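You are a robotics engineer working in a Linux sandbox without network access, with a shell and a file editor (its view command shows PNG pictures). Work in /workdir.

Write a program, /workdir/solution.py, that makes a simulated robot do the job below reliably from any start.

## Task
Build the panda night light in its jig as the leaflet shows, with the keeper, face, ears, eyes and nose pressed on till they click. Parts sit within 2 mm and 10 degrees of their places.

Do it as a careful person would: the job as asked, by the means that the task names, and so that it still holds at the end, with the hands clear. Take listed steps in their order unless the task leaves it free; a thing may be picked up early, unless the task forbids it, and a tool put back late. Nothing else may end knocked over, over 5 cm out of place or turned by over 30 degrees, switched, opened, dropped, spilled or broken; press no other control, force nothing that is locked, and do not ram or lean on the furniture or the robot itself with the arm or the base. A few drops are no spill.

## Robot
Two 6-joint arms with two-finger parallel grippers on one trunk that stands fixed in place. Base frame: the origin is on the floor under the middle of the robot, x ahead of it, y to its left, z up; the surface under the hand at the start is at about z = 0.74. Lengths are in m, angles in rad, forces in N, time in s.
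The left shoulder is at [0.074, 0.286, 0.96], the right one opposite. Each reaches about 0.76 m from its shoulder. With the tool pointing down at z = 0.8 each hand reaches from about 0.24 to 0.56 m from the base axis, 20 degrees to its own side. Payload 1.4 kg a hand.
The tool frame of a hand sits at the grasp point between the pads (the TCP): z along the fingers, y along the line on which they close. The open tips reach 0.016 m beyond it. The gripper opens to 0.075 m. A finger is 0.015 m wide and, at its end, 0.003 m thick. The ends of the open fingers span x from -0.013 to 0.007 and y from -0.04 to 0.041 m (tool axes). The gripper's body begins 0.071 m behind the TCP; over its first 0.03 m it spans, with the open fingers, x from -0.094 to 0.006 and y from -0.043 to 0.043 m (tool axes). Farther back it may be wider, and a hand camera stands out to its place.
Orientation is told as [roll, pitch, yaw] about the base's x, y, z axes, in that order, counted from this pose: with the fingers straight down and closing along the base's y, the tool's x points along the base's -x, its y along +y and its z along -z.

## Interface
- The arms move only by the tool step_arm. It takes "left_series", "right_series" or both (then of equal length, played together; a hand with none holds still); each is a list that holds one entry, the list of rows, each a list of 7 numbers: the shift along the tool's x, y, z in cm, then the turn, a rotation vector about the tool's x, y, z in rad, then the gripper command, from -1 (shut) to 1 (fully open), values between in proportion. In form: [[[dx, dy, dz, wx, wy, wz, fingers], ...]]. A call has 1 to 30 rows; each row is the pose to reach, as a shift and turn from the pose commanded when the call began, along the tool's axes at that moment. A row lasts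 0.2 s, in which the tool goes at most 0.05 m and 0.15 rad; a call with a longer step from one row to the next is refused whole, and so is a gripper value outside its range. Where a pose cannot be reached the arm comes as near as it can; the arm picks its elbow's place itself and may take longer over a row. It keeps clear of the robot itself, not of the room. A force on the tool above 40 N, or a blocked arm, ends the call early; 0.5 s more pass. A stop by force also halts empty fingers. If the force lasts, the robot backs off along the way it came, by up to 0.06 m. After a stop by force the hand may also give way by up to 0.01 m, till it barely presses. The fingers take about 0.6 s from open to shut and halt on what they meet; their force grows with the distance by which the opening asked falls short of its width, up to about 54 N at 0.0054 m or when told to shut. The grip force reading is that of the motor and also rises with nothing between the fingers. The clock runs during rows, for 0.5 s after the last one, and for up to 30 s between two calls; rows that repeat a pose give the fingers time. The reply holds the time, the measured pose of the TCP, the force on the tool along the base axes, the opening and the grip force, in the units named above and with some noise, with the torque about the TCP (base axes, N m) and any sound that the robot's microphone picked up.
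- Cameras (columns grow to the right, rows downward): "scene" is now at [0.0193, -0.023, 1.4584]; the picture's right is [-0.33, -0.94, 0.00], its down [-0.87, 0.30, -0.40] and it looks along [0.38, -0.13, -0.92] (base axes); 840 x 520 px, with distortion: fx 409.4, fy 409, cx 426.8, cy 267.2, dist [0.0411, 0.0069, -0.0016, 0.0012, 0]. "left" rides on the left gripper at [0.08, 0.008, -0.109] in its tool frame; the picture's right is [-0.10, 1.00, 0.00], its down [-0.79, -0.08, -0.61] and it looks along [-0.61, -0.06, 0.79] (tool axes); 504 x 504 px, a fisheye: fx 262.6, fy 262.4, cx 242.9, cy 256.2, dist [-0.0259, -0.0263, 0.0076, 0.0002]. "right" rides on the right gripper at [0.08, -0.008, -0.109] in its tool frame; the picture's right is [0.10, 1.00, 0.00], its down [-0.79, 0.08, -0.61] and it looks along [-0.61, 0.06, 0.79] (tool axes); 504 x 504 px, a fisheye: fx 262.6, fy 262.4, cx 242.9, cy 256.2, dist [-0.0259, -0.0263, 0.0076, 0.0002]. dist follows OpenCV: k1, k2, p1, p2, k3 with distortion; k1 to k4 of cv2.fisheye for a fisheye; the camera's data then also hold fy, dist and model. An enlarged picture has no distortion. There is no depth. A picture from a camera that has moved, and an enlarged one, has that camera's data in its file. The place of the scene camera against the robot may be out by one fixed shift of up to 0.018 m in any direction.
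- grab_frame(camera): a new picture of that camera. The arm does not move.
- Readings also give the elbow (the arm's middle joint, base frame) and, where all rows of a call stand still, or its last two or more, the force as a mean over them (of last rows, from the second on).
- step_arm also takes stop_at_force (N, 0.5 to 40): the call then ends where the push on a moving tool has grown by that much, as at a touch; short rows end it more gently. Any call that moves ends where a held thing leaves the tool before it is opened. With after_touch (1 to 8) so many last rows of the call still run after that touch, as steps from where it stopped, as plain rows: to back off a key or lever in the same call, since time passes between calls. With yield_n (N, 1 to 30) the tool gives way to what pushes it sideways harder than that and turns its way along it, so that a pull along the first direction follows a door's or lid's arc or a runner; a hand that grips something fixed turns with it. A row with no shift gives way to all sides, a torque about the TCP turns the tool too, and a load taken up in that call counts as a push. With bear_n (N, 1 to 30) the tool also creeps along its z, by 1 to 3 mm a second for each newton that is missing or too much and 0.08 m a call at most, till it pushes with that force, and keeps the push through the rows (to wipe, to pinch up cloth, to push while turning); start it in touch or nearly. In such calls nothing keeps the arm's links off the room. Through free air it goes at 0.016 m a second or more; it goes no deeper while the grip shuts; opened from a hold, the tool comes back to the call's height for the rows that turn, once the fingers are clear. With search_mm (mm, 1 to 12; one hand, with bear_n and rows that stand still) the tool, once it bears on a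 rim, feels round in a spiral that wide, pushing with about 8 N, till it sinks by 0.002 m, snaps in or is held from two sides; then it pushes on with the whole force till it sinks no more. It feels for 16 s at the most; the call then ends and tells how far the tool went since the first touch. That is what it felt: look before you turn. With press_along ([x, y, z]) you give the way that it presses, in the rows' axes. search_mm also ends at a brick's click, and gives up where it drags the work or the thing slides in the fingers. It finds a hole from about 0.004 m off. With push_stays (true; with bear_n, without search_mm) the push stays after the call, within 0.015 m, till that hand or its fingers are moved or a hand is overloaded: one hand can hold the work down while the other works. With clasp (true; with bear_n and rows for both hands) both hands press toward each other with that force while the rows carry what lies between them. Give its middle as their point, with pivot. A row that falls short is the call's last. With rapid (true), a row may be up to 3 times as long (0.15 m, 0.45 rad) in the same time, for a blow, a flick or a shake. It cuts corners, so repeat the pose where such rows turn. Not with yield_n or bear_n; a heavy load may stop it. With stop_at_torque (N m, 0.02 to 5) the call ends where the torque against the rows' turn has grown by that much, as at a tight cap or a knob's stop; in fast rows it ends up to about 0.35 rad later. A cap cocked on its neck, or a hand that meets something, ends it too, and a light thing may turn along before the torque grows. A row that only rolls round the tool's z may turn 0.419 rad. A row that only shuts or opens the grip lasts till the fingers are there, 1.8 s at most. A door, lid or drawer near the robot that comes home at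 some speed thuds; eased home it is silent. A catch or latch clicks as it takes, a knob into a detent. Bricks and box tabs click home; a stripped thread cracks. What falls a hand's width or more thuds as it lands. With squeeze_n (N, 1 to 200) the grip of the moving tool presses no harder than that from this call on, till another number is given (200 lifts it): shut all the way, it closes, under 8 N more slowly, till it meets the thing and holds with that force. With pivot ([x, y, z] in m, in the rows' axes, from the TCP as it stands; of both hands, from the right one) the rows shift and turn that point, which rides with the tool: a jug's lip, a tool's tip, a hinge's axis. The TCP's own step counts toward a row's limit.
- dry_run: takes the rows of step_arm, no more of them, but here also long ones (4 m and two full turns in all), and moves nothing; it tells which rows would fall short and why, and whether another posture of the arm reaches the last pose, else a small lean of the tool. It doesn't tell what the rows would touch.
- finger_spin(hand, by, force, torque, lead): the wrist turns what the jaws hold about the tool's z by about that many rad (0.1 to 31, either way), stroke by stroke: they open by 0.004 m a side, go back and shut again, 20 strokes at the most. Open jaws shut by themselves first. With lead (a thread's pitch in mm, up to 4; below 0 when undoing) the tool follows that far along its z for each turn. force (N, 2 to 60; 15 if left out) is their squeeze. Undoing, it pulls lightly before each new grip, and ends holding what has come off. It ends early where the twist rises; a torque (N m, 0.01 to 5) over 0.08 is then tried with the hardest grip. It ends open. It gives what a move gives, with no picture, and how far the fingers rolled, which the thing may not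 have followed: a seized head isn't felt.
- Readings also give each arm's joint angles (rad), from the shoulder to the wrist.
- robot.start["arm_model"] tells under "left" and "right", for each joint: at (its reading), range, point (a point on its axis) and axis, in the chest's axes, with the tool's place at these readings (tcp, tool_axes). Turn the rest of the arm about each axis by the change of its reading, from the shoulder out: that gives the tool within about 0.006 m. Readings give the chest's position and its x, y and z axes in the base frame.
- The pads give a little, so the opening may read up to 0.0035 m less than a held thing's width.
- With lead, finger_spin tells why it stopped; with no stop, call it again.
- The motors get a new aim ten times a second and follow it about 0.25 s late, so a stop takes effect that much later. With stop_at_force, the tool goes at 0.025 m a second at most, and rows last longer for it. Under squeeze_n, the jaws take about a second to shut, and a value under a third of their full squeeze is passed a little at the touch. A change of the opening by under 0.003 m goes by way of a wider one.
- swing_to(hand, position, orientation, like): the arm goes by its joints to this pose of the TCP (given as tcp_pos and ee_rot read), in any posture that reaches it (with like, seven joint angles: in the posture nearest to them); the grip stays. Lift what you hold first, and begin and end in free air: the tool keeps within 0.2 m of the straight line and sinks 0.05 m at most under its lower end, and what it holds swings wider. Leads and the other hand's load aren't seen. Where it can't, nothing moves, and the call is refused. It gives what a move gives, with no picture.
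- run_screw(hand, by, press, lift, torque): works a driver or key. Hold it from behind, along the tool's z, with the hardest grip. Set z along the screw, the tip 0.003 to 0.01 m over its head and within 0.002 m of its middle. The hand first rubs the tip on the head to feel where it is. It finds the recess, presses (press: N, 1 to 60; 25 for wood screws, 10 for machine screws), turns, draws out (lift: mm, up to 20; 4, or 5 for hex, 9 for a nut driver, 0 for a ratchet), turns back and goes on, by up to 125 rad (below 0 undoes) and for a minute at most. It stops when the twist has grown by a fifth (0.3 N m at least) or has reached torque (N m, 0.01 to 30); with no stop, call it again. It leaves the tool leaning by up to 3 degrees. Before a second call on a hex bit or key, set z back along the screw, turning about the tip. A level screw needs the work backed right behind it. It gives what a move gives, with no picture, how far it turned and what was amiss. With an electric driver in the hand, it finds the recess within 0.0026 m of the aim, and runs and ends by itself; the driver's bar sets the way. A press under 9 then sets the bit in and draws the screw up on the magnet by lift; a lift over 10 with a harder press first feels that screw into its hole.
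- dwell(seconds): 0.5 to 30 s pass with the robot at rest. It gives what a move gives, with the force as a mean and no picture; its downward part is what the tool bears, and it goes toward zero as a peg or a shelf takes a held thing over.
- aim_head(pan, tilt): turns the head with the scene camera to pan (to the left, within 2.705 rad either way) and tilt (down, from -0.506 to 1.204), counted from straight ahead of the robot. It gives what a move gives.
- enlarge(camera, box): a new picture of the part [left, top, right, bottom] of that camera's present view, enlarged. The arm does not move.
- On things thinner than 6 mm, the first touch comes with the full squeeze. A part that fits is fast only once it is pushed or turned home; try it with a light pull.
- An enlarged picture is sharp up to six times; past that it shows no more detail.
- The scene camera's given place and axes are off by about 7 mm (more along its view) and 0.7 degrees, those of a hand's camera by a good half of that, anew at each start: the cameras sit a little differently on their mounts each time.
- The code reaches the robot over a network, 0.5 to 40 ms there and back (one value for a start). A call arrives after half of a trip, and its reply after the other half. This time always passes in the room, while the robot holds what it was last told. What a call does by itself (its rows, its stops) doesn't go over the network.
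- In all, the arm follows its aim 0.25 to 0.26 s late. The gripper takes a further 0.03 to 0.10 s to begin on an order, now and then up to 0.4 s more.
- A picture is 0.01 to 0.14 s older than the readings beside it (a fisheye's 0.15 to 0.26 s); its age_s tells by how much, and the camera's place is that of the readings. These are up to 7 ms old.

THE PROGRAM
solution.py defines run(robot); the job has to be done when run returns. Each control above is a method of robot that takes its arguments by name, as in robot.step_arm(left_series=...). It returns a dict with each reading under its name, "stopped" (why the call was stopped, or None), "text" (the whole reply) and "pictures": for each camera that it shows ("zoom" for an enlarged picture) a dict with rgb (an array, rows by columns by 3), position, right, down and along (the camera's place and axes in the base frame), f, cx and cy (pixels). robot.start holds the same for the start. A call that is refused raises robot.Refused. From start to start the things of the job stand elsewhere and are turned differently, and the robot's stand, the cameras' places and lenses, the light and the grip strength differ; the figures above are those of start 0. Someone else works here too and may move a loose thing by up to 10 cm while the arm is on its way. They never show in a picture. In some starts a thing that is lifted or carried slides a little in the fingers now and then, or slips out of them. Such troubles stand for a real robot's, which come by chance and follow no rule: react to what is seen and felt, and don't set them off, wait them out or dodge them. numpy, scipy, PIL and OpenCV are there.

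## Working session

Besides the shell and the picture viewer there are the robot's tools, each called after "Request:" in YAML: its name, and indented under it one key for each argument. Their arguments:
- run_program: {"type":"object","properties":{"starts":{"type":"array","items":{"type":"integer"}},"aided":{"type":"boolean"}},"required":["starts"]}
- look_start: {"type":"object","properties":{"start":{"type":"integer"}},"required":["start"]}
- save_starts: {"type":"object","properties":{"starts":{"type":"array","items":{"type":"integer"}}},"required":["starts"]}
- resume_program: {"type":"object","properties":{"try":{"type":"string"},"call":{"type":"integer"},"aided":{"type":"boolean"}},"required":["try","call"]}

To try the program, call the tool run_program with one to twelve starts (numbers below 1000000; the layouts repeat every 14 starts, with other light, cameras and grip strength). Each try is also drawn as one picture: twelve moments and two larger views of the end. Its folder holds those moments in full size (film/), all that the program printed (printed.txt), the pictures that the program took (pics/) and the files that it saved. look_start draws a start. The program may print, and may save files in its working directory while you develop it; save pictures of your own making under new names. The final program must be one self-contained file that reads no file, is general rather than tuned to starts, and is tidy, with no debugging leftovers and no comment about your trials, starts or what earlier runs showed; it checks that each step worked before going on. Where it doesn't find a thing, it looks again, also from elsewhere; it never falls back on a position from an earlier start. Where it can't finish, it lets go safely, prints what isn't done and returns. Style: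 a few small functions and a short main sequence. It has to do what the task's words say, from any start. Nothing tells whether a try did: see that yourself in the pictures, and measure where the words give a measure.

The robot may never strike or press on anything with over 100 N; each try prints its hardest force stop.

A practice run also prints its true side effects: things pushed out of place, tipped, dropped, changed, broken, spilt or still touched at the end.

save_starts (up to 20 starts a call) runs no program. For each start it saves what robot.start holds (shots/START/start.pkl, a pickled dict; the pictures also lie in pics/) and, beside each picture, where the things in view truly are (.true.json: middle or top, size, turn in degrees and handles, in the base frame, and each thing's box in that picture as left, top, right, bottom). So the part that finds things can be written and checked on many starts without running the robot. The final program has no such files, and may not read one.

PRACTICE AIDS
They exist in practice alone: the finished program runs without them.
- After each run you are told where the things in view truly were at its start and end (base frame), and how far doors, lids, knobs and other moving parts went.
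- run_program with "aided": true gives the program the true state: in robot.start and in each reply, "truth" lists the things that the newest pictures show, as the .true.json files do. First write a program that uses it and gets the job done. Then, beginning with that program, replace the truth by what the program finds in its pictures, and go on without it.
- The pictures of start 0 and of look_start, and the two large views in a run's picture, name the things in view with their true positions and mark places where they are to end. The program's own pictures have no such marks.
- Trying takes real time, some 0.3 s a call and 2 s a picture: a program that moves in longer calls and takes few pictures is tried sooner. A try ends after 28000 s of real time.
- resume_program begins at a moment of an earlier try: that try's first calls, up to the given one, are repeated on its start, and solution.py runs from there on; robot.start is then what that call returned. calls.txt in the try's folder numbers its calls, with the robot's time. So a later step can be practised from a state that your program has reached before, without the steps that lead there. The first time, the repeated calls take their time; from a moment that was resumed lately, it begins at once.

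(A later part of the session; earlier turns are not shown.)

```bash
cd /workdir && ls && wc -l src/*.py
```

```text
a.txt
b.txt
build.sh
c1.py
c2.py
c3.py
c4.py
c5.py
cal.pkl
dev.py
dv.py
e1.py
e2.py
e3.py
e4.py
ed.py
exp.py
kin.py
lg.sh
m.png
mont.py
old
p1.py
p2.pkl
p2.py
p3.py
parts.pkl
pfit.py
pics
plot.py
runs
shell_par.pkl
shots
solution.py
src
src_bak3
src_bak4
src_bak5
src_bak6
start0
t10.py
t11.py
t12.py
t13.py
t14.py
t15.py
t16.py
t17.py
t18.py
t19.py
t2.py
t5.py
t6.py
t7.py
t8.py
t9.py
tab.py
tail.py
vis.py
w1.py
   86 src/a_geo.py
  183 src/b_shape.py
  175 src/c_view.py
  219 src/d_arm.py
  184 src/e_bench.py
  194 src/f_plan.py
  457 src/g_job.py
    9 src/x_data.py
   54 src/x_exp.py
   10 src/x_run.py
    4 src/y_main.py
   21 src/z_dev.py
 1596 total
```

```bash
cd /workdir && cat src/a_geo.py src/b_shape.py
```

```text
"""Builds the panda night light: finds each part by camera, picks it up, turns it upright and seats it."""
import re
from collections import namedtuple
from contextlib import suppress

import cv2
import numpy as np
from numpy.linalg import inv, norm
from scipy.ndimage import gaussian_filter1d
from scipy.spatial import ConvexHull
from scipy.spatial.distance import cdist
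from scipy.spatial.transform import Rotation

MM = 0.001
DEG = np.pi / 180
X, Y, Z = np.eye(3)
DOWN = np.diag([-1.0, 1.0, -1.0])


class Trouble(Exception):
    """A step did not work out; it may be tried again."""


class Stopped(Trouble):
    """An arm was stopped by what it met."""


# ---------------------------------------------------------------- poses

def unit(v):
    return v / norm(v, axis=-1, keepdims=True)


def rot(v):
    return Rotation.from_rotvec(v).as_matrix()


def rotvec(R):
    return Rotation.from_matrix(R).as_rotvec()


def pose(p=(0, 0, 0), R=np.eye(3)):
    """4 x 4 poses from places and rotations, one or many."""
    p, R = np.asarray(p, float), np.asarray(R, float)
    T = np.zeros(np.broadcast_shapes(p.shape[:-1], R.shape[:-2]) + (4, 4))
    T[..., :3, :3], T[..., :3, 3], T[..., 3, 3] = R, p, 1
    return T


def spot(x, y, z):
    return pose(np.array([x, y, z]) * MM)


def turn(axis, angles):
    return pose(R=rot(np.multiply.outer(angles, axis)))


def carry(T, p):
    """Points moved by a pose."""
    shift = T[..., :3, 3]
    return p @ np.swapaxes(T[..., :3, :3], -1, -2) + (shift[..., None, :] if np.ndim(p) > 1 else shift)


def diff(A, B):
    """The shift and the turn that lead from pose B to pose A."""
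    return np.r_[A[:3, 3] - B[:3, 3], rotvec(A[:3, :3] @ B[:3, :3].T)]


def nudge(T, d):
    return pose(T[:3, 3] + d[:3], rot(d[3:]) @ T[:3, :3])


def angle(a, b, axis):
    """The turn about the axis that leads from a to b."""
    along = (a * axis).sum(-1) * (b * axis).sum(-1)
    return np.arctan2((np.cross(a, b) * axis).sum(-1), (a * b).sum(-1) - along)


def grid(*ranges):
    return np.stack(np.meshgrid(*ranges, indexing="ij"), -1).reshape(-1, len(ranges))


def span(half, step):
    return np.arange(-int(half / step), int(half / step) + 1) * step


# ---------------------------------------------------------------- shapes (sizes in mm)

def oval(a, b, z, x=0, y=0, power=2.0, n=48):
    t = (np.arange(n) + 0.5) * 2 * np.pi / n
    r = (abs(np.cos(t)) ** power + abs(np.sin(t)) ** power) ** (-1 / power)
    return np.c_[x + a * r * np.cos(t), y + b * r * np.sin(t), np.full(n, z)] * MM


def disc(r, z, x=0, y=0):
    return oval(r, r, z, x, y)


def rect(a, b, z, x=0, y=0):
    return (np.array([[a, b, 0], [-a, b, 0], [-a, -b, 0], [a, -b, 0]]) + [x, y, z]) * MM


def block(a, b, low, high, x=0, y=0):
    return np.r_[rect(a, b, low, x, y), rect(a, b, high, x, y)]


def lathe(*profile, x=0, y=0):
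    return np.vstack([disc(r, z, x, y) for r, z in profile])


def egg(a, b, *profile):
    return np.vstack([oval(a - inset, b - inset, z, power=2.36, n=72) for inset, z in profile])


class Shape:
    """Convex solids and flat marks on them, with points sampled along all their edges."""

    def __init__(self, solids, marks=(), step=0.5 * MM, crease=72):
        self.corners, self.planes, edges = np.vstack(solids), [], []
        for points in solids:
            hull = ConvexHull(points)
            n = hull.equations[:, :3]
            self.planes.append(np.unique(hull.equations.round(7), axis=0))
            edges += [[points[ends[k - 1]], points[ends[k - 2]], n[f], n[g]]
                      for f, ends in enumerate(hull.simplices) for k, g in enumerate(hull.neighbors[f])
                      if g > f and n[f] @ n[g] < 0.99999]
        for mark in marks:
            n = unit(np.cross(mark[1] - mark[0], mark[2] - mark[1]))
            edges += [[p, q, n, n] for p, q in zip(mark, np.roll(mark, 1, 0))]
        p, q, n1, n2 = np.array(edges).transpose(1, 0, 2)
        count = np.ceil(norm(q - p, axis=1) / step).astype(int)
        i = np.repeat(np.arange(len(p)), count)
        self.piece, self.n1, self.n2 = (q - p)[i] / count[i, None], n1[i], n2[i]
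        self.points = p[i] + self.piece * np.concatenate([np.arange(k) + 0.5 for k in count])[:, None]
        bend = (self.n1 * self.n2).sum(1)
        self.marked = bend > 0.999999
        self.sharp = self.marked | (bend < np.cos(crease * DEG))
        self.buried = np.any([(self.points @ h[:, :3].T + h[:, 3]).max(1) < -0.05 * MM for h in self.planes], 0)
        self.middle = (self.corners.min(0) + self.corners.max(0)) / 2
        self.radius = norm(self.corners - self.middle, axis=1).max()

    def hides(self, eye, points):
        """Which of the points lie behind the solids, seen from the eye."""
        hidden = np.zeros(len(points), bool)
        points = points + unit(eye - points) * 0.6 * MM
        for h in self.planes:
            a, b = points @ h[:, :3].T + h[:, 3], h[:, :3] @ eye + h[:, 3]
            t = a / (a - b + 1e-15)
            hidden |= np.where(a > 0, np.where(b > 0, 9, t), 0).max(1) < np.where((b > 0) & (a <= 0), t, 1).min(1)
        return hidden

    def outline(self, eye):
        """The edge points that show from the eye."""
        front1, front2 = (((eye - self.points) * n).sum(1) > 0 for n in (self.n1, self.n2))
        i = np.flatnonzero((front1 != front2) | self.sharp & front1)
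        return i[self.marked[i] | ~(self.buried[i] | self.hides(eye, self.points[i]))]


def button(r, h, inset, bevel, rings=()):
    body, peg = lathe((r, 0), (r, h - bevel), (r - inset, h)), lathe((2.6, 0), (2.6, -5.2), (1.8, -6))
    return Shape([body, peg], [disc(ring, h) for ring in rings], crease=30)


def fingers(gap, sections):
    """Both fingers, from sections (z, front x, back x, thickness); each stretch is one solid."""
    rings = [[[front, 0, z], [front, thick, z], [back, 0, z]] for z, front, back, thick in sections]
    solids = [np.vstack(rings[:5])] + [np.vstack(pair) for pair in zip(rings[4:], rings[5:])]
    return Shape([(s * MM + Y * gap / 2) * [1, side, 1] for s in solids for side in (1, -1)], crease=180)


FINGER = [(16, 4, -5, 2.3), (15, 5.4, -6.5, 2.4), (13, 5.7, -8.3, 2.8), (0, 6.5, -19, 4.7), (-12, 6.5, -27, 6.4),
          (-62, 7, -90, 25)]
BOTH = (1, -1)
SHELL_SOLIDS = [egg(30.1, 38.1, (2, 0), (0, 2), (0, 14.5))] + [
    np.r_[lathe((8, 7.6), (8, 14.4), x=33.3, y=34.5 * s), lathe((6, 7.6), (6, 14.4), x=19, y=23 * s)] for s in BOTH]
SHELL_MARKS = ([egg(27.15, 35.3, (0, 14.5))] + [disc(3.06, 14.4, 33.3, 34.5 * s) for s in BOTH]
               + [rect(3.38, 0.95, 2.8, y=6.35 * s) for s in BOTH])
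SHELL = Shape(SHELL_SOLIDS, SHELL_MARKS)
JIG = Shape(SHELL_SOLIDS + [block(42, 52, -19.8, 0)] + [block(6, 17, 0, 6.2, x=36.4 * s) for s in BOTH]
            + [block(15, 6, 0, 6.2, y=44.35 * s) for s in BOTH], SHELL_MARKS, step=MM)
WALL = np.stack([egg(a, b, (0, z)) for a, b in ((30.1, 38.1), (27.15, 35.3)) for z in (0, 14.5)], 1)[::4]
HOLLOW_JIG = Shape([block(42, 52, -19.8, 0), egg(29, 37, (0, 0), (0, 2.8)), *SHELL_SOLIDS[1:],
                    *np.concatenate([WALL, np.roll(WALL, 1, 0)], 1)], step=20 * MM)
HOLDERS = Shape([block(11.4, 31.5, -20, -2.4, 10, 115), block(12, 75, -20, -13, -57, -135)], step=4 * MM)
LEAFLET = Shape([carry(turn(Y, 30 * DEG), block(1, 210, 0, 308, x=1))], step=4 * MM, crease=180)
BLADE = Shape([np.r_[block(5, 2.9, 0, 8.1), rect(4.3, 2.2, 8.8)], block(3.15, 0.75, -18.3, 0)])
KEEPER = Shape([block(8.3, 12.65, 0.2, 11.85)], [rect(5.4, 9.95, 0.2)[::-1]])
CIRCUIT = Shape([egg(21.9, 30, (0, 0), (0, 1.56)), lathe((6.56, 1.56), (6.56, 10.2), (5.4, 11.4))],
                [disc(2.5, 1.56, y=22 * s) for s in BOTH])
FACE_SEAT = spot(0, 0, 14.5)
FACE_SOLID = egg(30, 38, (0, 0), (0, 11.15), (1.3, 14.24), (3.33, 15.93))
FACE_MARKS = ([disc(2.8, 15.93, 5.05, 14.9 * s) for s in BOTH] + [disc(2.8, 15.93, -10.9)]
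              + [disc(3.6, 16, -9.9, 23 * s) for s in BOTH])
FACE = Shape([FACE_SOLID], FACE_MARKS, step=MM)
HEAD = Shape([np.r_[SHELL_SOLIDS[0], carry(FACE_SEAT, FACE_SOLID)], *SHELL_SOLIDS[1:]],
             [*SHELL_MARKS[1:3], *(carry(FACE_SEAT, mark) for mark in FACE_MARKS)])
EAR = button(10.9, 10.9, 1.85, 2.25)
EYE = button(7.95, 7.9, 1.6, 2.1, rings=(3.48, 1.58))
NOSE = button(6, 7.9, 1.83, 1.8)


class Kind:
    """A kind of part: its looks, the ways it can lie and be held, and how it goes in (mm, degrees, N).
    Let go in one of the `tipping` tilts, it falls into the rest of the given number.
    Only grips up to `widest` leave the fingers room at its seat."""

    def __init__(self, name, shape, paint, area, sides, band, spins, rests, entry, push, snaps, tipping=(), widest=75):
        self.name, self.shape, self.paint, self.area = name, shape, paint, area
        self.entry, self.push, self.snaps, self.foot, self.widest = entry * MM, push, snaps, band[0] * MM, widest * MM
        self.round = spins > 2
        self.spins = turn(Z, np.arange(spins) * 2 * np.pi / spins)
        self.tilts = pose(R=rot(np.array([*rests, *(tilt for tilt, _ in tipping)]) * DEG))
        self.rests = self.tilts[:len(rests)]
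        self.ups = np.vstack([Z, *(self.rests[:, None] @ self.spins)[..., 2, :3]])
        self.falls = np.array([*range(len(rests)), *(rest for _, rest in tipping)])
        grasps, widths, holds = [], [], []
        pitch, x, z = grid(span(179, 7.5) * DEG, np.array([-4, -1, 2]) * MM, np.array([8, 10.5, 13, 15]) * MM).T
        for azimuth, width, half in sides:
            middle = spot(0, 0, np.mean(band)) @ turn(Z, azimuth * DEG)
            G = middle @ turn(Y, pitch) @ pose(R=DOWN) @ pose(-np.c_[x, 0 * x, z])
            patch = grid(np.linspace(-half, half, 5), [0], np.linspace(-0.5, 0.5, 12) * np.ptp(band))
            px, _, pz = np.moveaxis(carry(inv(G) @ middle, patch * MM), -1, 0) / MM
            hold = ((pz < 15.5) & (px < 5) & (px > np.interp(pz, (0, 13, 16), (-19, -8, -5)))).mean(1)
            grasps, widths, holds = [*grasps, *G], [*widths, *[width * MM] * len(G)], [*holds, *hold / hold.max()]
        firm = np.array(holds) > 0.45
        self.grasps, self.widths, self.holds = (np.array(a)[firm] for a in (grasps, widths, holds))

    def slope(self, T):
        """How far a pose is tilted out of the nearest rest, and the pose in that rest."""
        up = T[:3, :3] @ self.ups[np.argmax(self.ups @ T[2, :3])]
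        tilt, middle = np.arccos(min(up[2], 1)), pose(carry(T, self.shape.middle))
        return tilt, middle @ turn(unit(np.cross(up, Z) + 1e-12), tilt) @ inv(middle) @ T

    def lies(self):
        """Orientations to try on a picture: each rest, level or leaning, turned all round."""
        if self.round:
            tilts = [*self.rests[1:3], *turn(Y, np.array([18, 68, 125]) * DEG)]
            return [*self.rests[::3], *(turn(Z, a * DEG) @ R for R in tilts for a in range(0, 360, 24))]
        leans = [np.eye(4), *(turn(axis, 23 * DEG) for axis in (X, -X, Y, -Y))]
        rests = [np.eye(4), *(R for R in self.rests if R[2, 2] < 0.9)]
        return [turn(Z, a * DEG) @ lean @ R for R in rests for lean in leans for a in range(0, 360, 20)]


def button_kind(name, shape, paint, area, r, side, push):
    rests = [(0, 0, 0), (0, np.degrees(np.arctan2(6, r - 1.8)), 0), (0, 90, 0), (0, 180, 0)]
    return Kind(name, shape, paint, area, [(0, 2 * r, 0)], (0, side), 24, rests, entry=6, push=push, snaps=True,
                tipping=[((0, 97.5, 0), 2)])


BLADES = Kind("blade", BLADE, "gold", 120, [(0, 5.8, 5), (90, 10, 3)], (0, 8), 2,
              [(97, 0, 0), (0, 96, 0)], entry=18.3, push=8, snaps=False)
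KEEPERS = Kind("keeper", KEEPER, "orange", 520, [(0, 25.8, 8), (90, 17, 12)], (0, 11.8), 2,
               [(0, 0, 0), (0, 90, 0), (90, 0, 0), (180, 0, 0)], entry=8.8, push=10, snaps=True,
               tipping=[((0, 30, 0), 0), ((30, 0, 0), 0), ((0, 105, 0), 1)], widest=20)
CIRCUITS = Kind("circuit board", CIRCUIT, "green", 2000, [(a, 13.1, 0) for a in range(0, 180, 15)], (4, 10.2), 2,
                [(0, 0, 0)], entry=5.3, push=7, snaps=False)
FACES = Kind("face", FACE, "white", 4000, [(90, 60, 3), (270, 60, 3)], (0, 11.2), 1,
             [(0, 0, 0)], entry=5, push=10, snaps=True)
EARS = button_kind("ear", EAR, "black", 420, 11, 8.7, push=0)
EYES = button_kind("eye", EYE, "black", 240, 8, 5.8, push=6)
NOSES = button_kind("nose", NOSE, "pink", 160, 6, 6.1, push=6)

# The leaflet's steps, with each part's place in the jig's frame: x toward the ears, origin under the shell.
STEPS = [(BLADES, spot(0, 6.35, 2.8)), (BLADES, spot(0, -6.35, 2.8)), (KEEPERS, spot(0, 0, 2.8)),
         (CIRCUITS, spot(0, 0, 15.5)), (FACES, FACE_SEAT),
         (EARS, spot(33.3, 34.5, 14.4)), (EARS, spot(33.3, -34.5, 14.4)),
         (EYES, spot(5.05, 14.9, 30.4)), (EYES, spot(5.05, -14.9, 30.4)), (NOSES, spot(-10.9, 0, 30.4))]
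```

```bash
cd /workdir && cat src/c_view.py src/d_arm.py
```

```text
# ---------------------------------------------------------------- pictures

def camera_pose(picture):
    axes = np.c_[picture["right"], picture["down"], picture["along"]]
    return pose(picture["position"], Rotation.from_matrix(axes).as_matrix())


def project(picture, points):
    """Pixels of points given in the camera's frame."""
    xy, k = points[..., :2] / np.maximum(points[..., 2:], 1e-6), picture.get("dist")
    if picture.get("model") == "fisheye":
        r = norm(points[..., :2], axis=-1, keepdims=True) + 1e-12
        t = np.arctan2(r, points[..., 2:])
        xy = points[..., :2] / r * t * np.polyval([*k[::-1], 1], t * t)
    elif k is not None:
        xy = xy * np.polyval([k[1], k[0], 1], (xy ** 2).sum(-1, keepdims=True))
    return xy * [picture["f"], picture.get("fy", picture["f"])] + [picture["cx"], picture["cy"]]


PAINTS = {"white": (0.04, 0.04), "mat": (-0.22, 0.08), "wood": (0.31, 0.44), "orange": (0.6, 0.8),
          "pink": (0.42, -0.02), "green": (-0.7, 0.5), "gold": (0.25, 0.9)}


def painted(rgb, paint):
    """Which colours are nearest to a paint, going by the log ratios of red to green and green to blue."""
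    hue = -np.diff(np.log(rgb + 10), axis=-1)
    nearest = np.argmin([norm(hue - p, axis=-1) for p in PAINTS.values()], 0)
    dark = rgb.max(-1) < 68
    if paint in ("black", "white"):
        return (nearest == 0) & (dark == (paint == "black"))
    return nearest == list(PAINTS).index(paint)


def sample(image, pixels):
    maps = np.float32(pixels).reshape(len(pixels), -1, 2)
    parts = [cv2.remap(image, maps[i:i + 30000], None, cv2.INTER_LINEAR, borderMode=cv2.BORDER_REPLICATE)
             for i in range(0, len(maps), 30000)]
    return np.concatenate(parts).reshape(pixels.shape[:-1] + image.shape[2:])


def body(points, T):
    """Those of a part's points that are not on its peg or stem."""
    above = carry(inv(T), points)[:, 2] > -0.5 * MM
    return points[above] if above.any() else points


def doubled(n):
    return np.c_[n[:, 0] ** 2 - n[:, 1] ** 2, 2 * n[:, 0] * n[:, 1]]


FINE = (1, 0.7, 0.5, 0.35, 0.25, 0.2)


class View:
    """A picture with its camera's pose; fits shapes to the edges in it."""

    def __init__(self, picture, camera, covers=()):
        self.picture, self.camera, self.covers = picture, camera, list(covers)
        self.image, self.fields = picture["rgb"].astype(np.float32), {}

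    def pixels(self, points):
        return project(self.picture, carry(inv(self.camera), points))

    def scale(self, T):
        return self.picture["f"] / norm(T[:3, 3] - self.camera[:3, 3])

    def shows(self, points, covers=()):
        u = self.pixels(points)
        seen = ((u > 3) & (u < np.array(self.image.shape[1::-1]) - 4)).all(1)
        for shape, T in [*self.covers, *covers]:
            seen[seen] = ~shape.hides(carry(inv(T), self.camera[:3, 3]), carry(inv(T), points[seen]))
        return seen

    def edges(self, shape, T, covers=()):
        """Points, pixels, normals and lengths of the pieces of edge that should show."""
        i = shape.outline(carry(inv(T), self.camera[:3, 3]))
        i = i[self.shows(carry(T, shape.points[i]), covers)]
        points = carry(T, shape.points[i])
        u = self.pixels(points)
        along = self.pixels(points + shape.piece[i] @ T[:3, :3].T) - u
        length = norm(along, axis=1) + 1e-9
        return points, u, along[:, ::-1] * [1, -1] / length[:, None], length

    def field(self, blur, faint=0.25):
        """The direction of the edges at each pixel, as a doubled angle."""
        blur = max(1, round(blur / 2))
        if (blur, faint) not in self.fields:
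            smooth = cv2.GaussianBlur(np.log(self.image + 20), (0, 0), blur)
            g = cv2.Sobel(smooth, -1, 1, 0) + 1j * cv2.Sobel(smooth, -1, 0, 1)
            z = (g * g).sum(2) / ((abs(g) ** 2).sum(2) + (faint / blur) ** 2)
            self.fields[blur, faint] = cv2.GaussianBlur(np.float32(np.dstack([z.real, z.imag])), (0, 0), blur)
        return self.fields[blur, faint]

    def sweep(self, shape, T, shifts, blur, covers=(), paint=None):
        """How well the shape fits at best when moved by one of the shifts, and its pose then."""
        points, _, n, length = self.edges(shape, T, covers)
        if len(points) < 10:
            return 0, T
        i = np.searchsorted(np.cumsum(length), np.linspace(0, length.sum(), 122)[1:-1])
        found = sample(self.field(blur * self.scale(T)), self.pixels(points[i] + shifts[:, None]))
        scores = (found * doubled(n[i])).sum(2).mean(1)
        if paint:
            scores *= self.tint(paint, body(points[i], T)[::4] + shifts[:, None])
        return scores.max(), pose(shifts[scores.argmax()]) @ T

    def around(self, T, across, deep, step):
        """Shifts across the line of sight to a pose, and along it."""
        ray = unit(T[:3, 3] - self.camera[:3, 3])
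        right = unit(np.cross(self.camera[:3, 1], ray))
        steps = grid(span(across, step), span(across, step), span(deep, 4 * step))
        return steps @ np.array([right, np.cross(ray, right), ray])

    def seek(self, u, n, reach):
        """The offset along n of the best edge near each pixel, and its weight."""
        k = span(reach * 1.5 + 4, 1)
        lines = u[:, None] + k[:, None] * n[:, None]
        profile = sum(sample(self.image, lines + j * n[:, None, ::-1] * [1, -1]) for j in (-1.5, 0, 1.5)) / 3
        slope = norm(gaussian_filter1d(profile, 1, axis=1, order=1), axis=2)
        contrast = (slope / (gaussian_filter1d(profile.mean(2), 2, axis=1) + 20))[:, 1:-1]
        a, b, c = slope[:, :-2], slope[:, 1:-1], slope[:, 2:]
        merit = ((b > a) & (b >= c)) * np.sqrt(contrast) * np.exp(-0.5 * (k[1:-1] / reach) ** 2)
        best = np.arange(len(u)), merit.argmax(1)
        offset = k[1:-1][best[1]] + np.clip(0.5 * (a - c)[best] / ((a - 2 * b + c)[best] - 1e-9), -1, 1)
        return offset, (merit[best] > 0) * contrast[best] ** 2 / (contrast[best] ** 2 + 0.04 ** 2)

    def fit(self, shape, T, spread, prior=None, covers=(), reaches=(2, 1.4, 1, 0.7, 0.5, 0.35, 0.25, 0.25)):
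        """The share of the edges found, and the pose that lays the shape on them."""
        prior, trust = T if prior is None else prior, np.diag(1 / np.square([*spread, 0.15 * MM / shape.radius]))
        for reach in reaches:
            points, u, n, length = self.edges(shape, T, covers)
            if len(points) < 10:
                return 0, T
            slack = max(reach * MM * self.scale(T), 1.5) / 3
            offset, weight = self.seek(u, n, 3 * slack)
            moves = [*np.eye(3)] + [np.cross(axis, points - T[:3, 3]) for axis in np.eye(3)]
            moves.append(points - points.mean(0))  # the shape's size is not known exactly either
            J = np.array([((self.pixels(points + m * 1e-5) - u) * n).sum(1) * 1e5 for m in moves]).T
            step = np.zeros(7)
            for _ in range(4):
                w = weight * np.minimum(length, 6) / 12 / (slack + (offset - J @ step) ** 2 / slack) ** 2
                step = np.linalg.solve(J.T * w @ J + trust, J.T * w @ offset + trust @ [*diff(prior, T), 0])
            T = nudge(T, step[:6])
        return np.average(weight * (abs(offset - J @ step) < 1.2), weights=length), T

    def tint(self, paint, outlines):
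        """How well the picture has a paint just inside outlines, from 0 to 1."""
        if paint not in self.fields:
            self.fields[paint] = np.float32(painted(cv2.GaussianBlur(self.image, (0, 0), 0.7), paint))
        inside = 0.8 * outlines + 0.2 * outlines.mean(-2, keepdims=True)
        return np.minimum(sample(self.fields[paint], self.pixels(inside)).mean(-1) / 0.4, 1)

    def match(self, kind, T, covers=()):
        """How well the picture shows a part in a pose: its edges, their way and its paint."""
        points, u, n, length = self.edges(kind.shape, T, covers)
        if len(points) < 10:
            return 0
        found = (sample(self.field(0, 0.12), u) * doubled(n)).sum(1)
        seen = length.sum() / self.scale(T) / (4.25 * MM * np.sqrt(kind.area))
        return np.average(found, weights=length) * self.tint(kind.paint, body(points, T)) * min(seen, 2) ** 0.3


def spread(shift, lift, tilt, spin):
    """How far a pose may be off: in mm sideways and in height, in degrees of tilt and about the vertical."""
    return np.array([shift * MM, shift * MM, lift * MM, tilt * DEG, tilt * DEG, spin * DEG])


def enlarge(robot, name, lens, point, radius):
    """An enlarged picture of the room round a point, which is given in the camera's frame."""
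    size = np.array(lens["rgb"].shape[1::-1])
    half = np.clip(radius / norm(point) * lens["f"] / size[1], 1 / 12, 0.49) * size
    middle = np.clip(project(lens, point), half, size - half)
    box = [int(v) for v in (*(middle - half), *(middle + half))]
    return robot.enlarge(camera=name, box=box)["pictures"]["zoom"]


# ---------------------------------------------------------------- arms

STIFFNESS = np.array([80, 80, 90, 20, 10, 10])              # N m / rad
DRAG = np.array([0.007, 0.026, 0.016, 0.012, 0.010, 0.010])  # rad by which a sliding joint trails its aim
SLIDE = np.array([0.01, 0.03, 0.025, 0.03, 0.02, 0.02])    # rad that a joint needs to slide evenly
STROKE = 0.028
CHEST = pose((0, 0, 0.96))


def way_in(T):
    """The way a hand comes down on a part: as steeply as its fingers' plane allows."""
    closing = T[..., :3, 1]
    return unit(closing * closing[..., 2:] - Z)


def lifted(T, height):
    return pose(-way_in(T) * height) @ T


class Listener:
    """The robot, with a count of the clicks that its replies tell of; a pop undoes one."""

    def __init__(self, robot):
        self.robot, self.start, self.clicks = robot, robot.start, 0

    def __getattr__(self, name):
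        def call(**arguments):
            try:
                reply = getattr(self.robot, name)(**arguments)
            except self.robot.Refused as refusal:
                raise Trouble(f"{name} was refused: {refusal}") from refusal
            for sound in re.findall("snap|click|pop", " ".join(re.findall("heard.*", reply["text"]))):
                self.clicks = max(0, self.clicks + (-1 if sound == "pop" else 1))
            return reply
        return call


class Chain:
    """An arm's kinematics as the robot reads them."""

    def __init__(self, start, side):
        model, real = start["arm_model"][side], [0, 1, 3, 4, 5, 6]
        chest = pose(start["chest position"], Rotation.from_matrix(np.transpose(start["chest axes"])).as_matrix())
        self.at, self.range, point, axis = (np.array(model[key])[real] for key in ("at", "range", "point", "axis"))
        self.point, self.axis = carry(chest, point), unit(axis) @ chest[:3, :3].T
        self.tool = chest @ pose(model["tcp"], Rotation.from_matrix(np.transpose(model["tool_axes"])).as_matrix())

    def forward(self, q):
        """Tool poses for joint angles."""
        T = np.eye(4)
        for point, axis, angles in zip(self.point, self.axis, np.transpose(q - self.at)):
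            T = T @ pose(point) @ turn(axis, angles) @ pose(-point)
        return T @ self.tool

    def jacobian(self, q):
        T = self.forward(q + np.eye(7, 6) * 1e-6)
        return np.c_[T[:6, :3, 3] - T[6, :3, 3], rotvec(T[:6, :3, :3] @ T[6, :3, :3].T)].T * 1e6

    def inverse(self, T):
        """Joint angles for tool poses, and how far they stay from the arm's limits."""
        p, a, n = self.point, self.axis, self.axis[1]
        wrist = p[5] + a[5] * ((p[4] - p[5]) @ a[5])
        moved = np.reshape(T, (-1, 4, 4)) @ inv(self.tool)
        reach = carry(moved, wrist) - p[0]
        swing = angle(np.cross(n, Z), reach, a[0])
        back = rot(-swing[:, None] * a[0])
        reach, R = np.einsum("nij,nj->ni", back, reach) + p[0], back @ moved[:, :3, :3]
        pointing = R @ a[5]
        hinge = unit(np.cross(n, pointing)) * np.sign(np.cross(n, a[5]) @ a[4])
        pitch = angle(a[4], hinge, n)
        pitched = rot(pitch[:, None] * n)
        yaw, roll = angle(pitched @ a[5], pointing, hinge), angle(hinge, R @ a[4], pointing)
        upper, fore, aim = (v @ (np.cross(n, Z) - 1j * Z)
                            for v in (p[2] - p[1], p[3] - p[2], reach + pitched @ (p[3] - wrist) - p[1]))
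        bend = np.arccos(np.clip((abs(aim) ** 2 - abs(upper) ** 2 - abs(fore) ** 2) / abs(2 * upper * fore), -1, 1))
        elbow = np.maximum(bend, 0.3) - np.angle(fore / upper)
        shoulder = np.angle(aim / (upper + fore * np.exp(1j * elbow)))
        middle, half = self.range.mean(1), np.ptp(self.range, axis=1) / 2
        q = (self.at + np.c_[swing, shoulder, elbow, pitch - shoulder - elbow, yaw, roll] - middle + np.pi) \
            % (2 * np.pi) - np.pi
        room = np.minimum((half - abs(q)).min(1), (bend - 0.3) / 2)
        return (np.clip(q, -half, half) + middle).reshape(np.shape(T)[:-2] + (6,)), room.reshape(np.shape(T)[:-2])


class Arm:
    """One arm with its camera; it learns how far its hand truly is from where it is read."""

    def __init__(self, robot, side):
        self.robot, self.side, self.chain = robot, side, Chain(robot.start, side)
        self.lens = robot.start["pictures"][side]
        self.load = None
        self.note(robot.start)
        self.mount = self.told_mount = inv(self.chain.forward(self.q)) @ camera_pose(self.lens)
        self.error = np.zeros(18)  # joint offsets; shift and turn of the arm's foot; the same of the tool
        self.doubt = np.diag(np.square(np.repeat([0.015, 0.04, 14 * MM, 0.012, 1.5 * MM, 0.007], 3)))
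        self.drag, self.stroke, self.strokes = np.array([DRAG, DRAG]), None, 0
        self.aim, self.opening = self.q, 0.075

    def note(self, reply):
        R = Rotation.from_euler("xyz", reply[self.side + "_ee_rot"]).as_matrix() @ DOWN
        self.q = self.chain.inverse(pose(reply[self.side + "_tcp_pos"], R))[0]
        self.reply, self.gap = reply, reply[self.side + "_finger_gap"]
        TRACE(self)

    def tool(self, q=None, error=None):
        """The hand's true pose at joint readings."""
        q, e = self.q if q is None else q, self.error if error is None else error
        return nudge(CHEST, e[6:12]) @ inv(CHEST) @ self.chain.forward(q + e[:6]) @ pose(e[12:15], rot(e[15:]))

    def joints(self, T):
        e = self.error
        q, room = self.chain.inverse(CHEST @ inv(nudge(CHEST, e[6:12])) @ T @ inv(pose(e[12:15], rot(e[15:]))))
        return q - e[:6], room

    def learn(self, seen, true):
        """Kalman step: a thing that stands at the pose `true` was just seen at the pose `seen`."""
        held = inv(self.tool()) @ seen
        H = np.array([diff(self.tool(error=self.error + e) @ held, seen) for e in np.eye(18) * 1e-5]).T * 1e5
        gain = self.doubt @ H.T @ inv(H @ self.doubt @ H.T + np.diag(spread(1, 1, 0.3, 0.2) ** 2))
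        self.error, self.doubt = self.error + gain @ diff(true, seen), self.doubt - gain @ H @ self.doubt

    def look(self, point, radius):
        picture = enlarge(self.robot, self.side, self.lens, carry(inv(self.tool() @ self.mount), point), radius)
        self.q = self.chain.inverse(camera_pose(picture) @ inv(self.told_mount))[0]
        return View(picture, self.tool() @ self.mount, [(fingers(self.gap, FINGER), self.tool())])

    def swing(self, q):
        """Goes to joint angles in one move; afterwards the arm's aim is known for sure."""
        T = self.chain.forward(q)
        turned = Rotation.from_matrix(T[:3, :3] @ DOWN).as_euler("xyz")
        self.note(self.robot.swing_to(hand=self.side, position=T[:3, 3].tolist(), orientation=turned.tolist()))
        self.aim = q

    def play(self, aims, pace=0.04, **options):
        """Sends joint angles, one set for each row, with more rows where the tool would go faster than `pace`."""
        aims = np.clip(aims, self.chain.range[:, 0] + 0.015, self.chain.range[:, 1] - 0.015)
        aims = np.vstack([self.ramp(start, end, pace) for start, end in zip([self.aim, *aims], aims)])
        grip = float(np.clip(self.opening / 0.0375 - 1, -1, 1))
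        for i in range(0, len(aims), 30):
            steps, gap = inv(self.chain.forward(self.aim)) @ self.chain.forward(aims[i:i + 30]), self.gap
            rows = [[*(T[:3, 3] * 100).tolist(), *rotvec(T[:3, :3]).tolist(), grip] for T in steps]
            self.note(self.robot.step_arm(**{self.side + "_series": [rows]}, **options))
            self.aim, why = aims[i:i + 30][-1], self.reply["stopped"]
            if why or "out of reach" in self.reply["text"]:
                self.aim = self.q
                if "left the tool" in str(why) and abs(self.gap - gap) < 1.5 * MM:
                    return self.play(aims[i + norm(aims[i:i + 30] - self.q, axis=1).argmin():], pace)
                raise (Stopped if why else Trouble)(f"the {self.side} arm was held up")

    def ramp(self, start, end, pace):
        speed = np.max([abs(self.chain.jacobian(q) @ (end - start)) for q in (start, (start + end) / 2, end)], 0)
        rows = int(max(norm(speed[:3]) / pace, norm(speed[3:]) / 0.12)) + 1
        return np.linspace(start, end, rows + 1)[1:]

    def grip(self, opening, **options):
        self.opening = opening
        self.play([self.aim] * (3 if opening else 5), **options)

    def prepare(self, T):
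        """Lays out a straight way down to a pose on which every joint slides, so that friction repeats."""
        J = self.chain.jacobian(self.joints(T)[0])
        straight, tilt = np.linalg.solve(J, np.array([[*way_in(T) * STROKE, 0, 0, 0], [0, 0, 0, *J[3:, 1]]]).T).T
        stroke = max((straight + tilt * a for a in span(0.07, 0.01)),
                     key=lambda s: min(1.2, *abs(s / SLIDE)[1:4]) - 4 * norm(J[3:] @ s))
        early = np.where(stroke < 0, -1, 1) * np.maximum(SLIDE - abs(stroke), 0)
        left = np.linspace(1, 0, 13)[:, None] ** 1.7
        self.stroke, self.strokes = -stroke * left - early * np.maximum(3 * left - 2, 0), 0

    def lead(self, down=True):
        """How far each joint's aim must run ahead of it on the stroke."""
        forward = (self.stroke[0] < 0) == down
        return np.where(forward, self.drag[0], -self.drag[1])

    def descend(self, T, free=True, beyond=0):
        """Comes down the stroke to a pose and slowly on beyond it; returns what is left to go.
        In free air, the joints' drag is learnt from that."""
        q = self.joints(T)[0]
        top, way = q + self.stroke[0] + self.lead(down=False), list(q + self.stroke[1:])
        for depth in np.linspace(0, 1, 1 + int(beyond / MM * 1.2)) ** 1.4 * beyond:
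            way.append(self.joints(lifted(T, -depth))[0])
        self.play([top, top, top, *(way + self.lead())], 0.02)
        T = lifted(T, -beyond)
        if free:
            self.strokes += 1
            for way, sign in enumerate((1, -1)):
                self.drag[way] += sign * (sign * self.stroke[0] < 0) * (q - self.q) / min(self.strokes, 2.5)
            self.drag = np.clip(self.drag, DRAG - 0.03, DRAG + 0.03)
        return diff(T, self.tool())

    def hover(self, T, within):
        """Comes down to a pose in free air till it is met."""
        return any(norm(self.descend(T)[:3]) < within and self.strokes > 1 for _ in range(4))

    def bend(self, force, lever=(0, 0, 0)):
        """How far the joints' springs must be wound for the hand to bear down, at a lever from its tool point."""
        return np.r_[Z, np.cross(lever, Z)] @ self.chain.jacobian(self.q) * -force / STIFFNESS

    def slide(self, T, pace=0.005, force=0):
        """Goes straight to a near pose."""
        step, rows = self.joints(T)[0] - self.q, int(norm(diff(T, self.tool())[:3]) / pace) + 2
        self.play(self.q + self.bend(force) + np.clip(3 * step, -DRAG, DRAG) + np.linspace(0 * step, step, rows))

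    def rise(self, height):
        self.slide(lifted(self.tool(), height))

    def press(self, *forces, lever=(0, 0, 0)):
        """Bears down on what the hand touches, harder and harder till it clicks."""
        for force in forces:
            if self.robot.clicks:
                return
            bend = self.bend(force, lever)
            with suppress(Stopped):
                self.play([self.q + bend + np.clip(bend, -DRAG, DRAG)] * 2, 0.008)
            say('  press', force, 'z %.1f' % (self.tool()[2, 3] / MM), self.reply[self.side + '_contact_force'])

    def relax(self):
        self.play([self.q] * 2)
```

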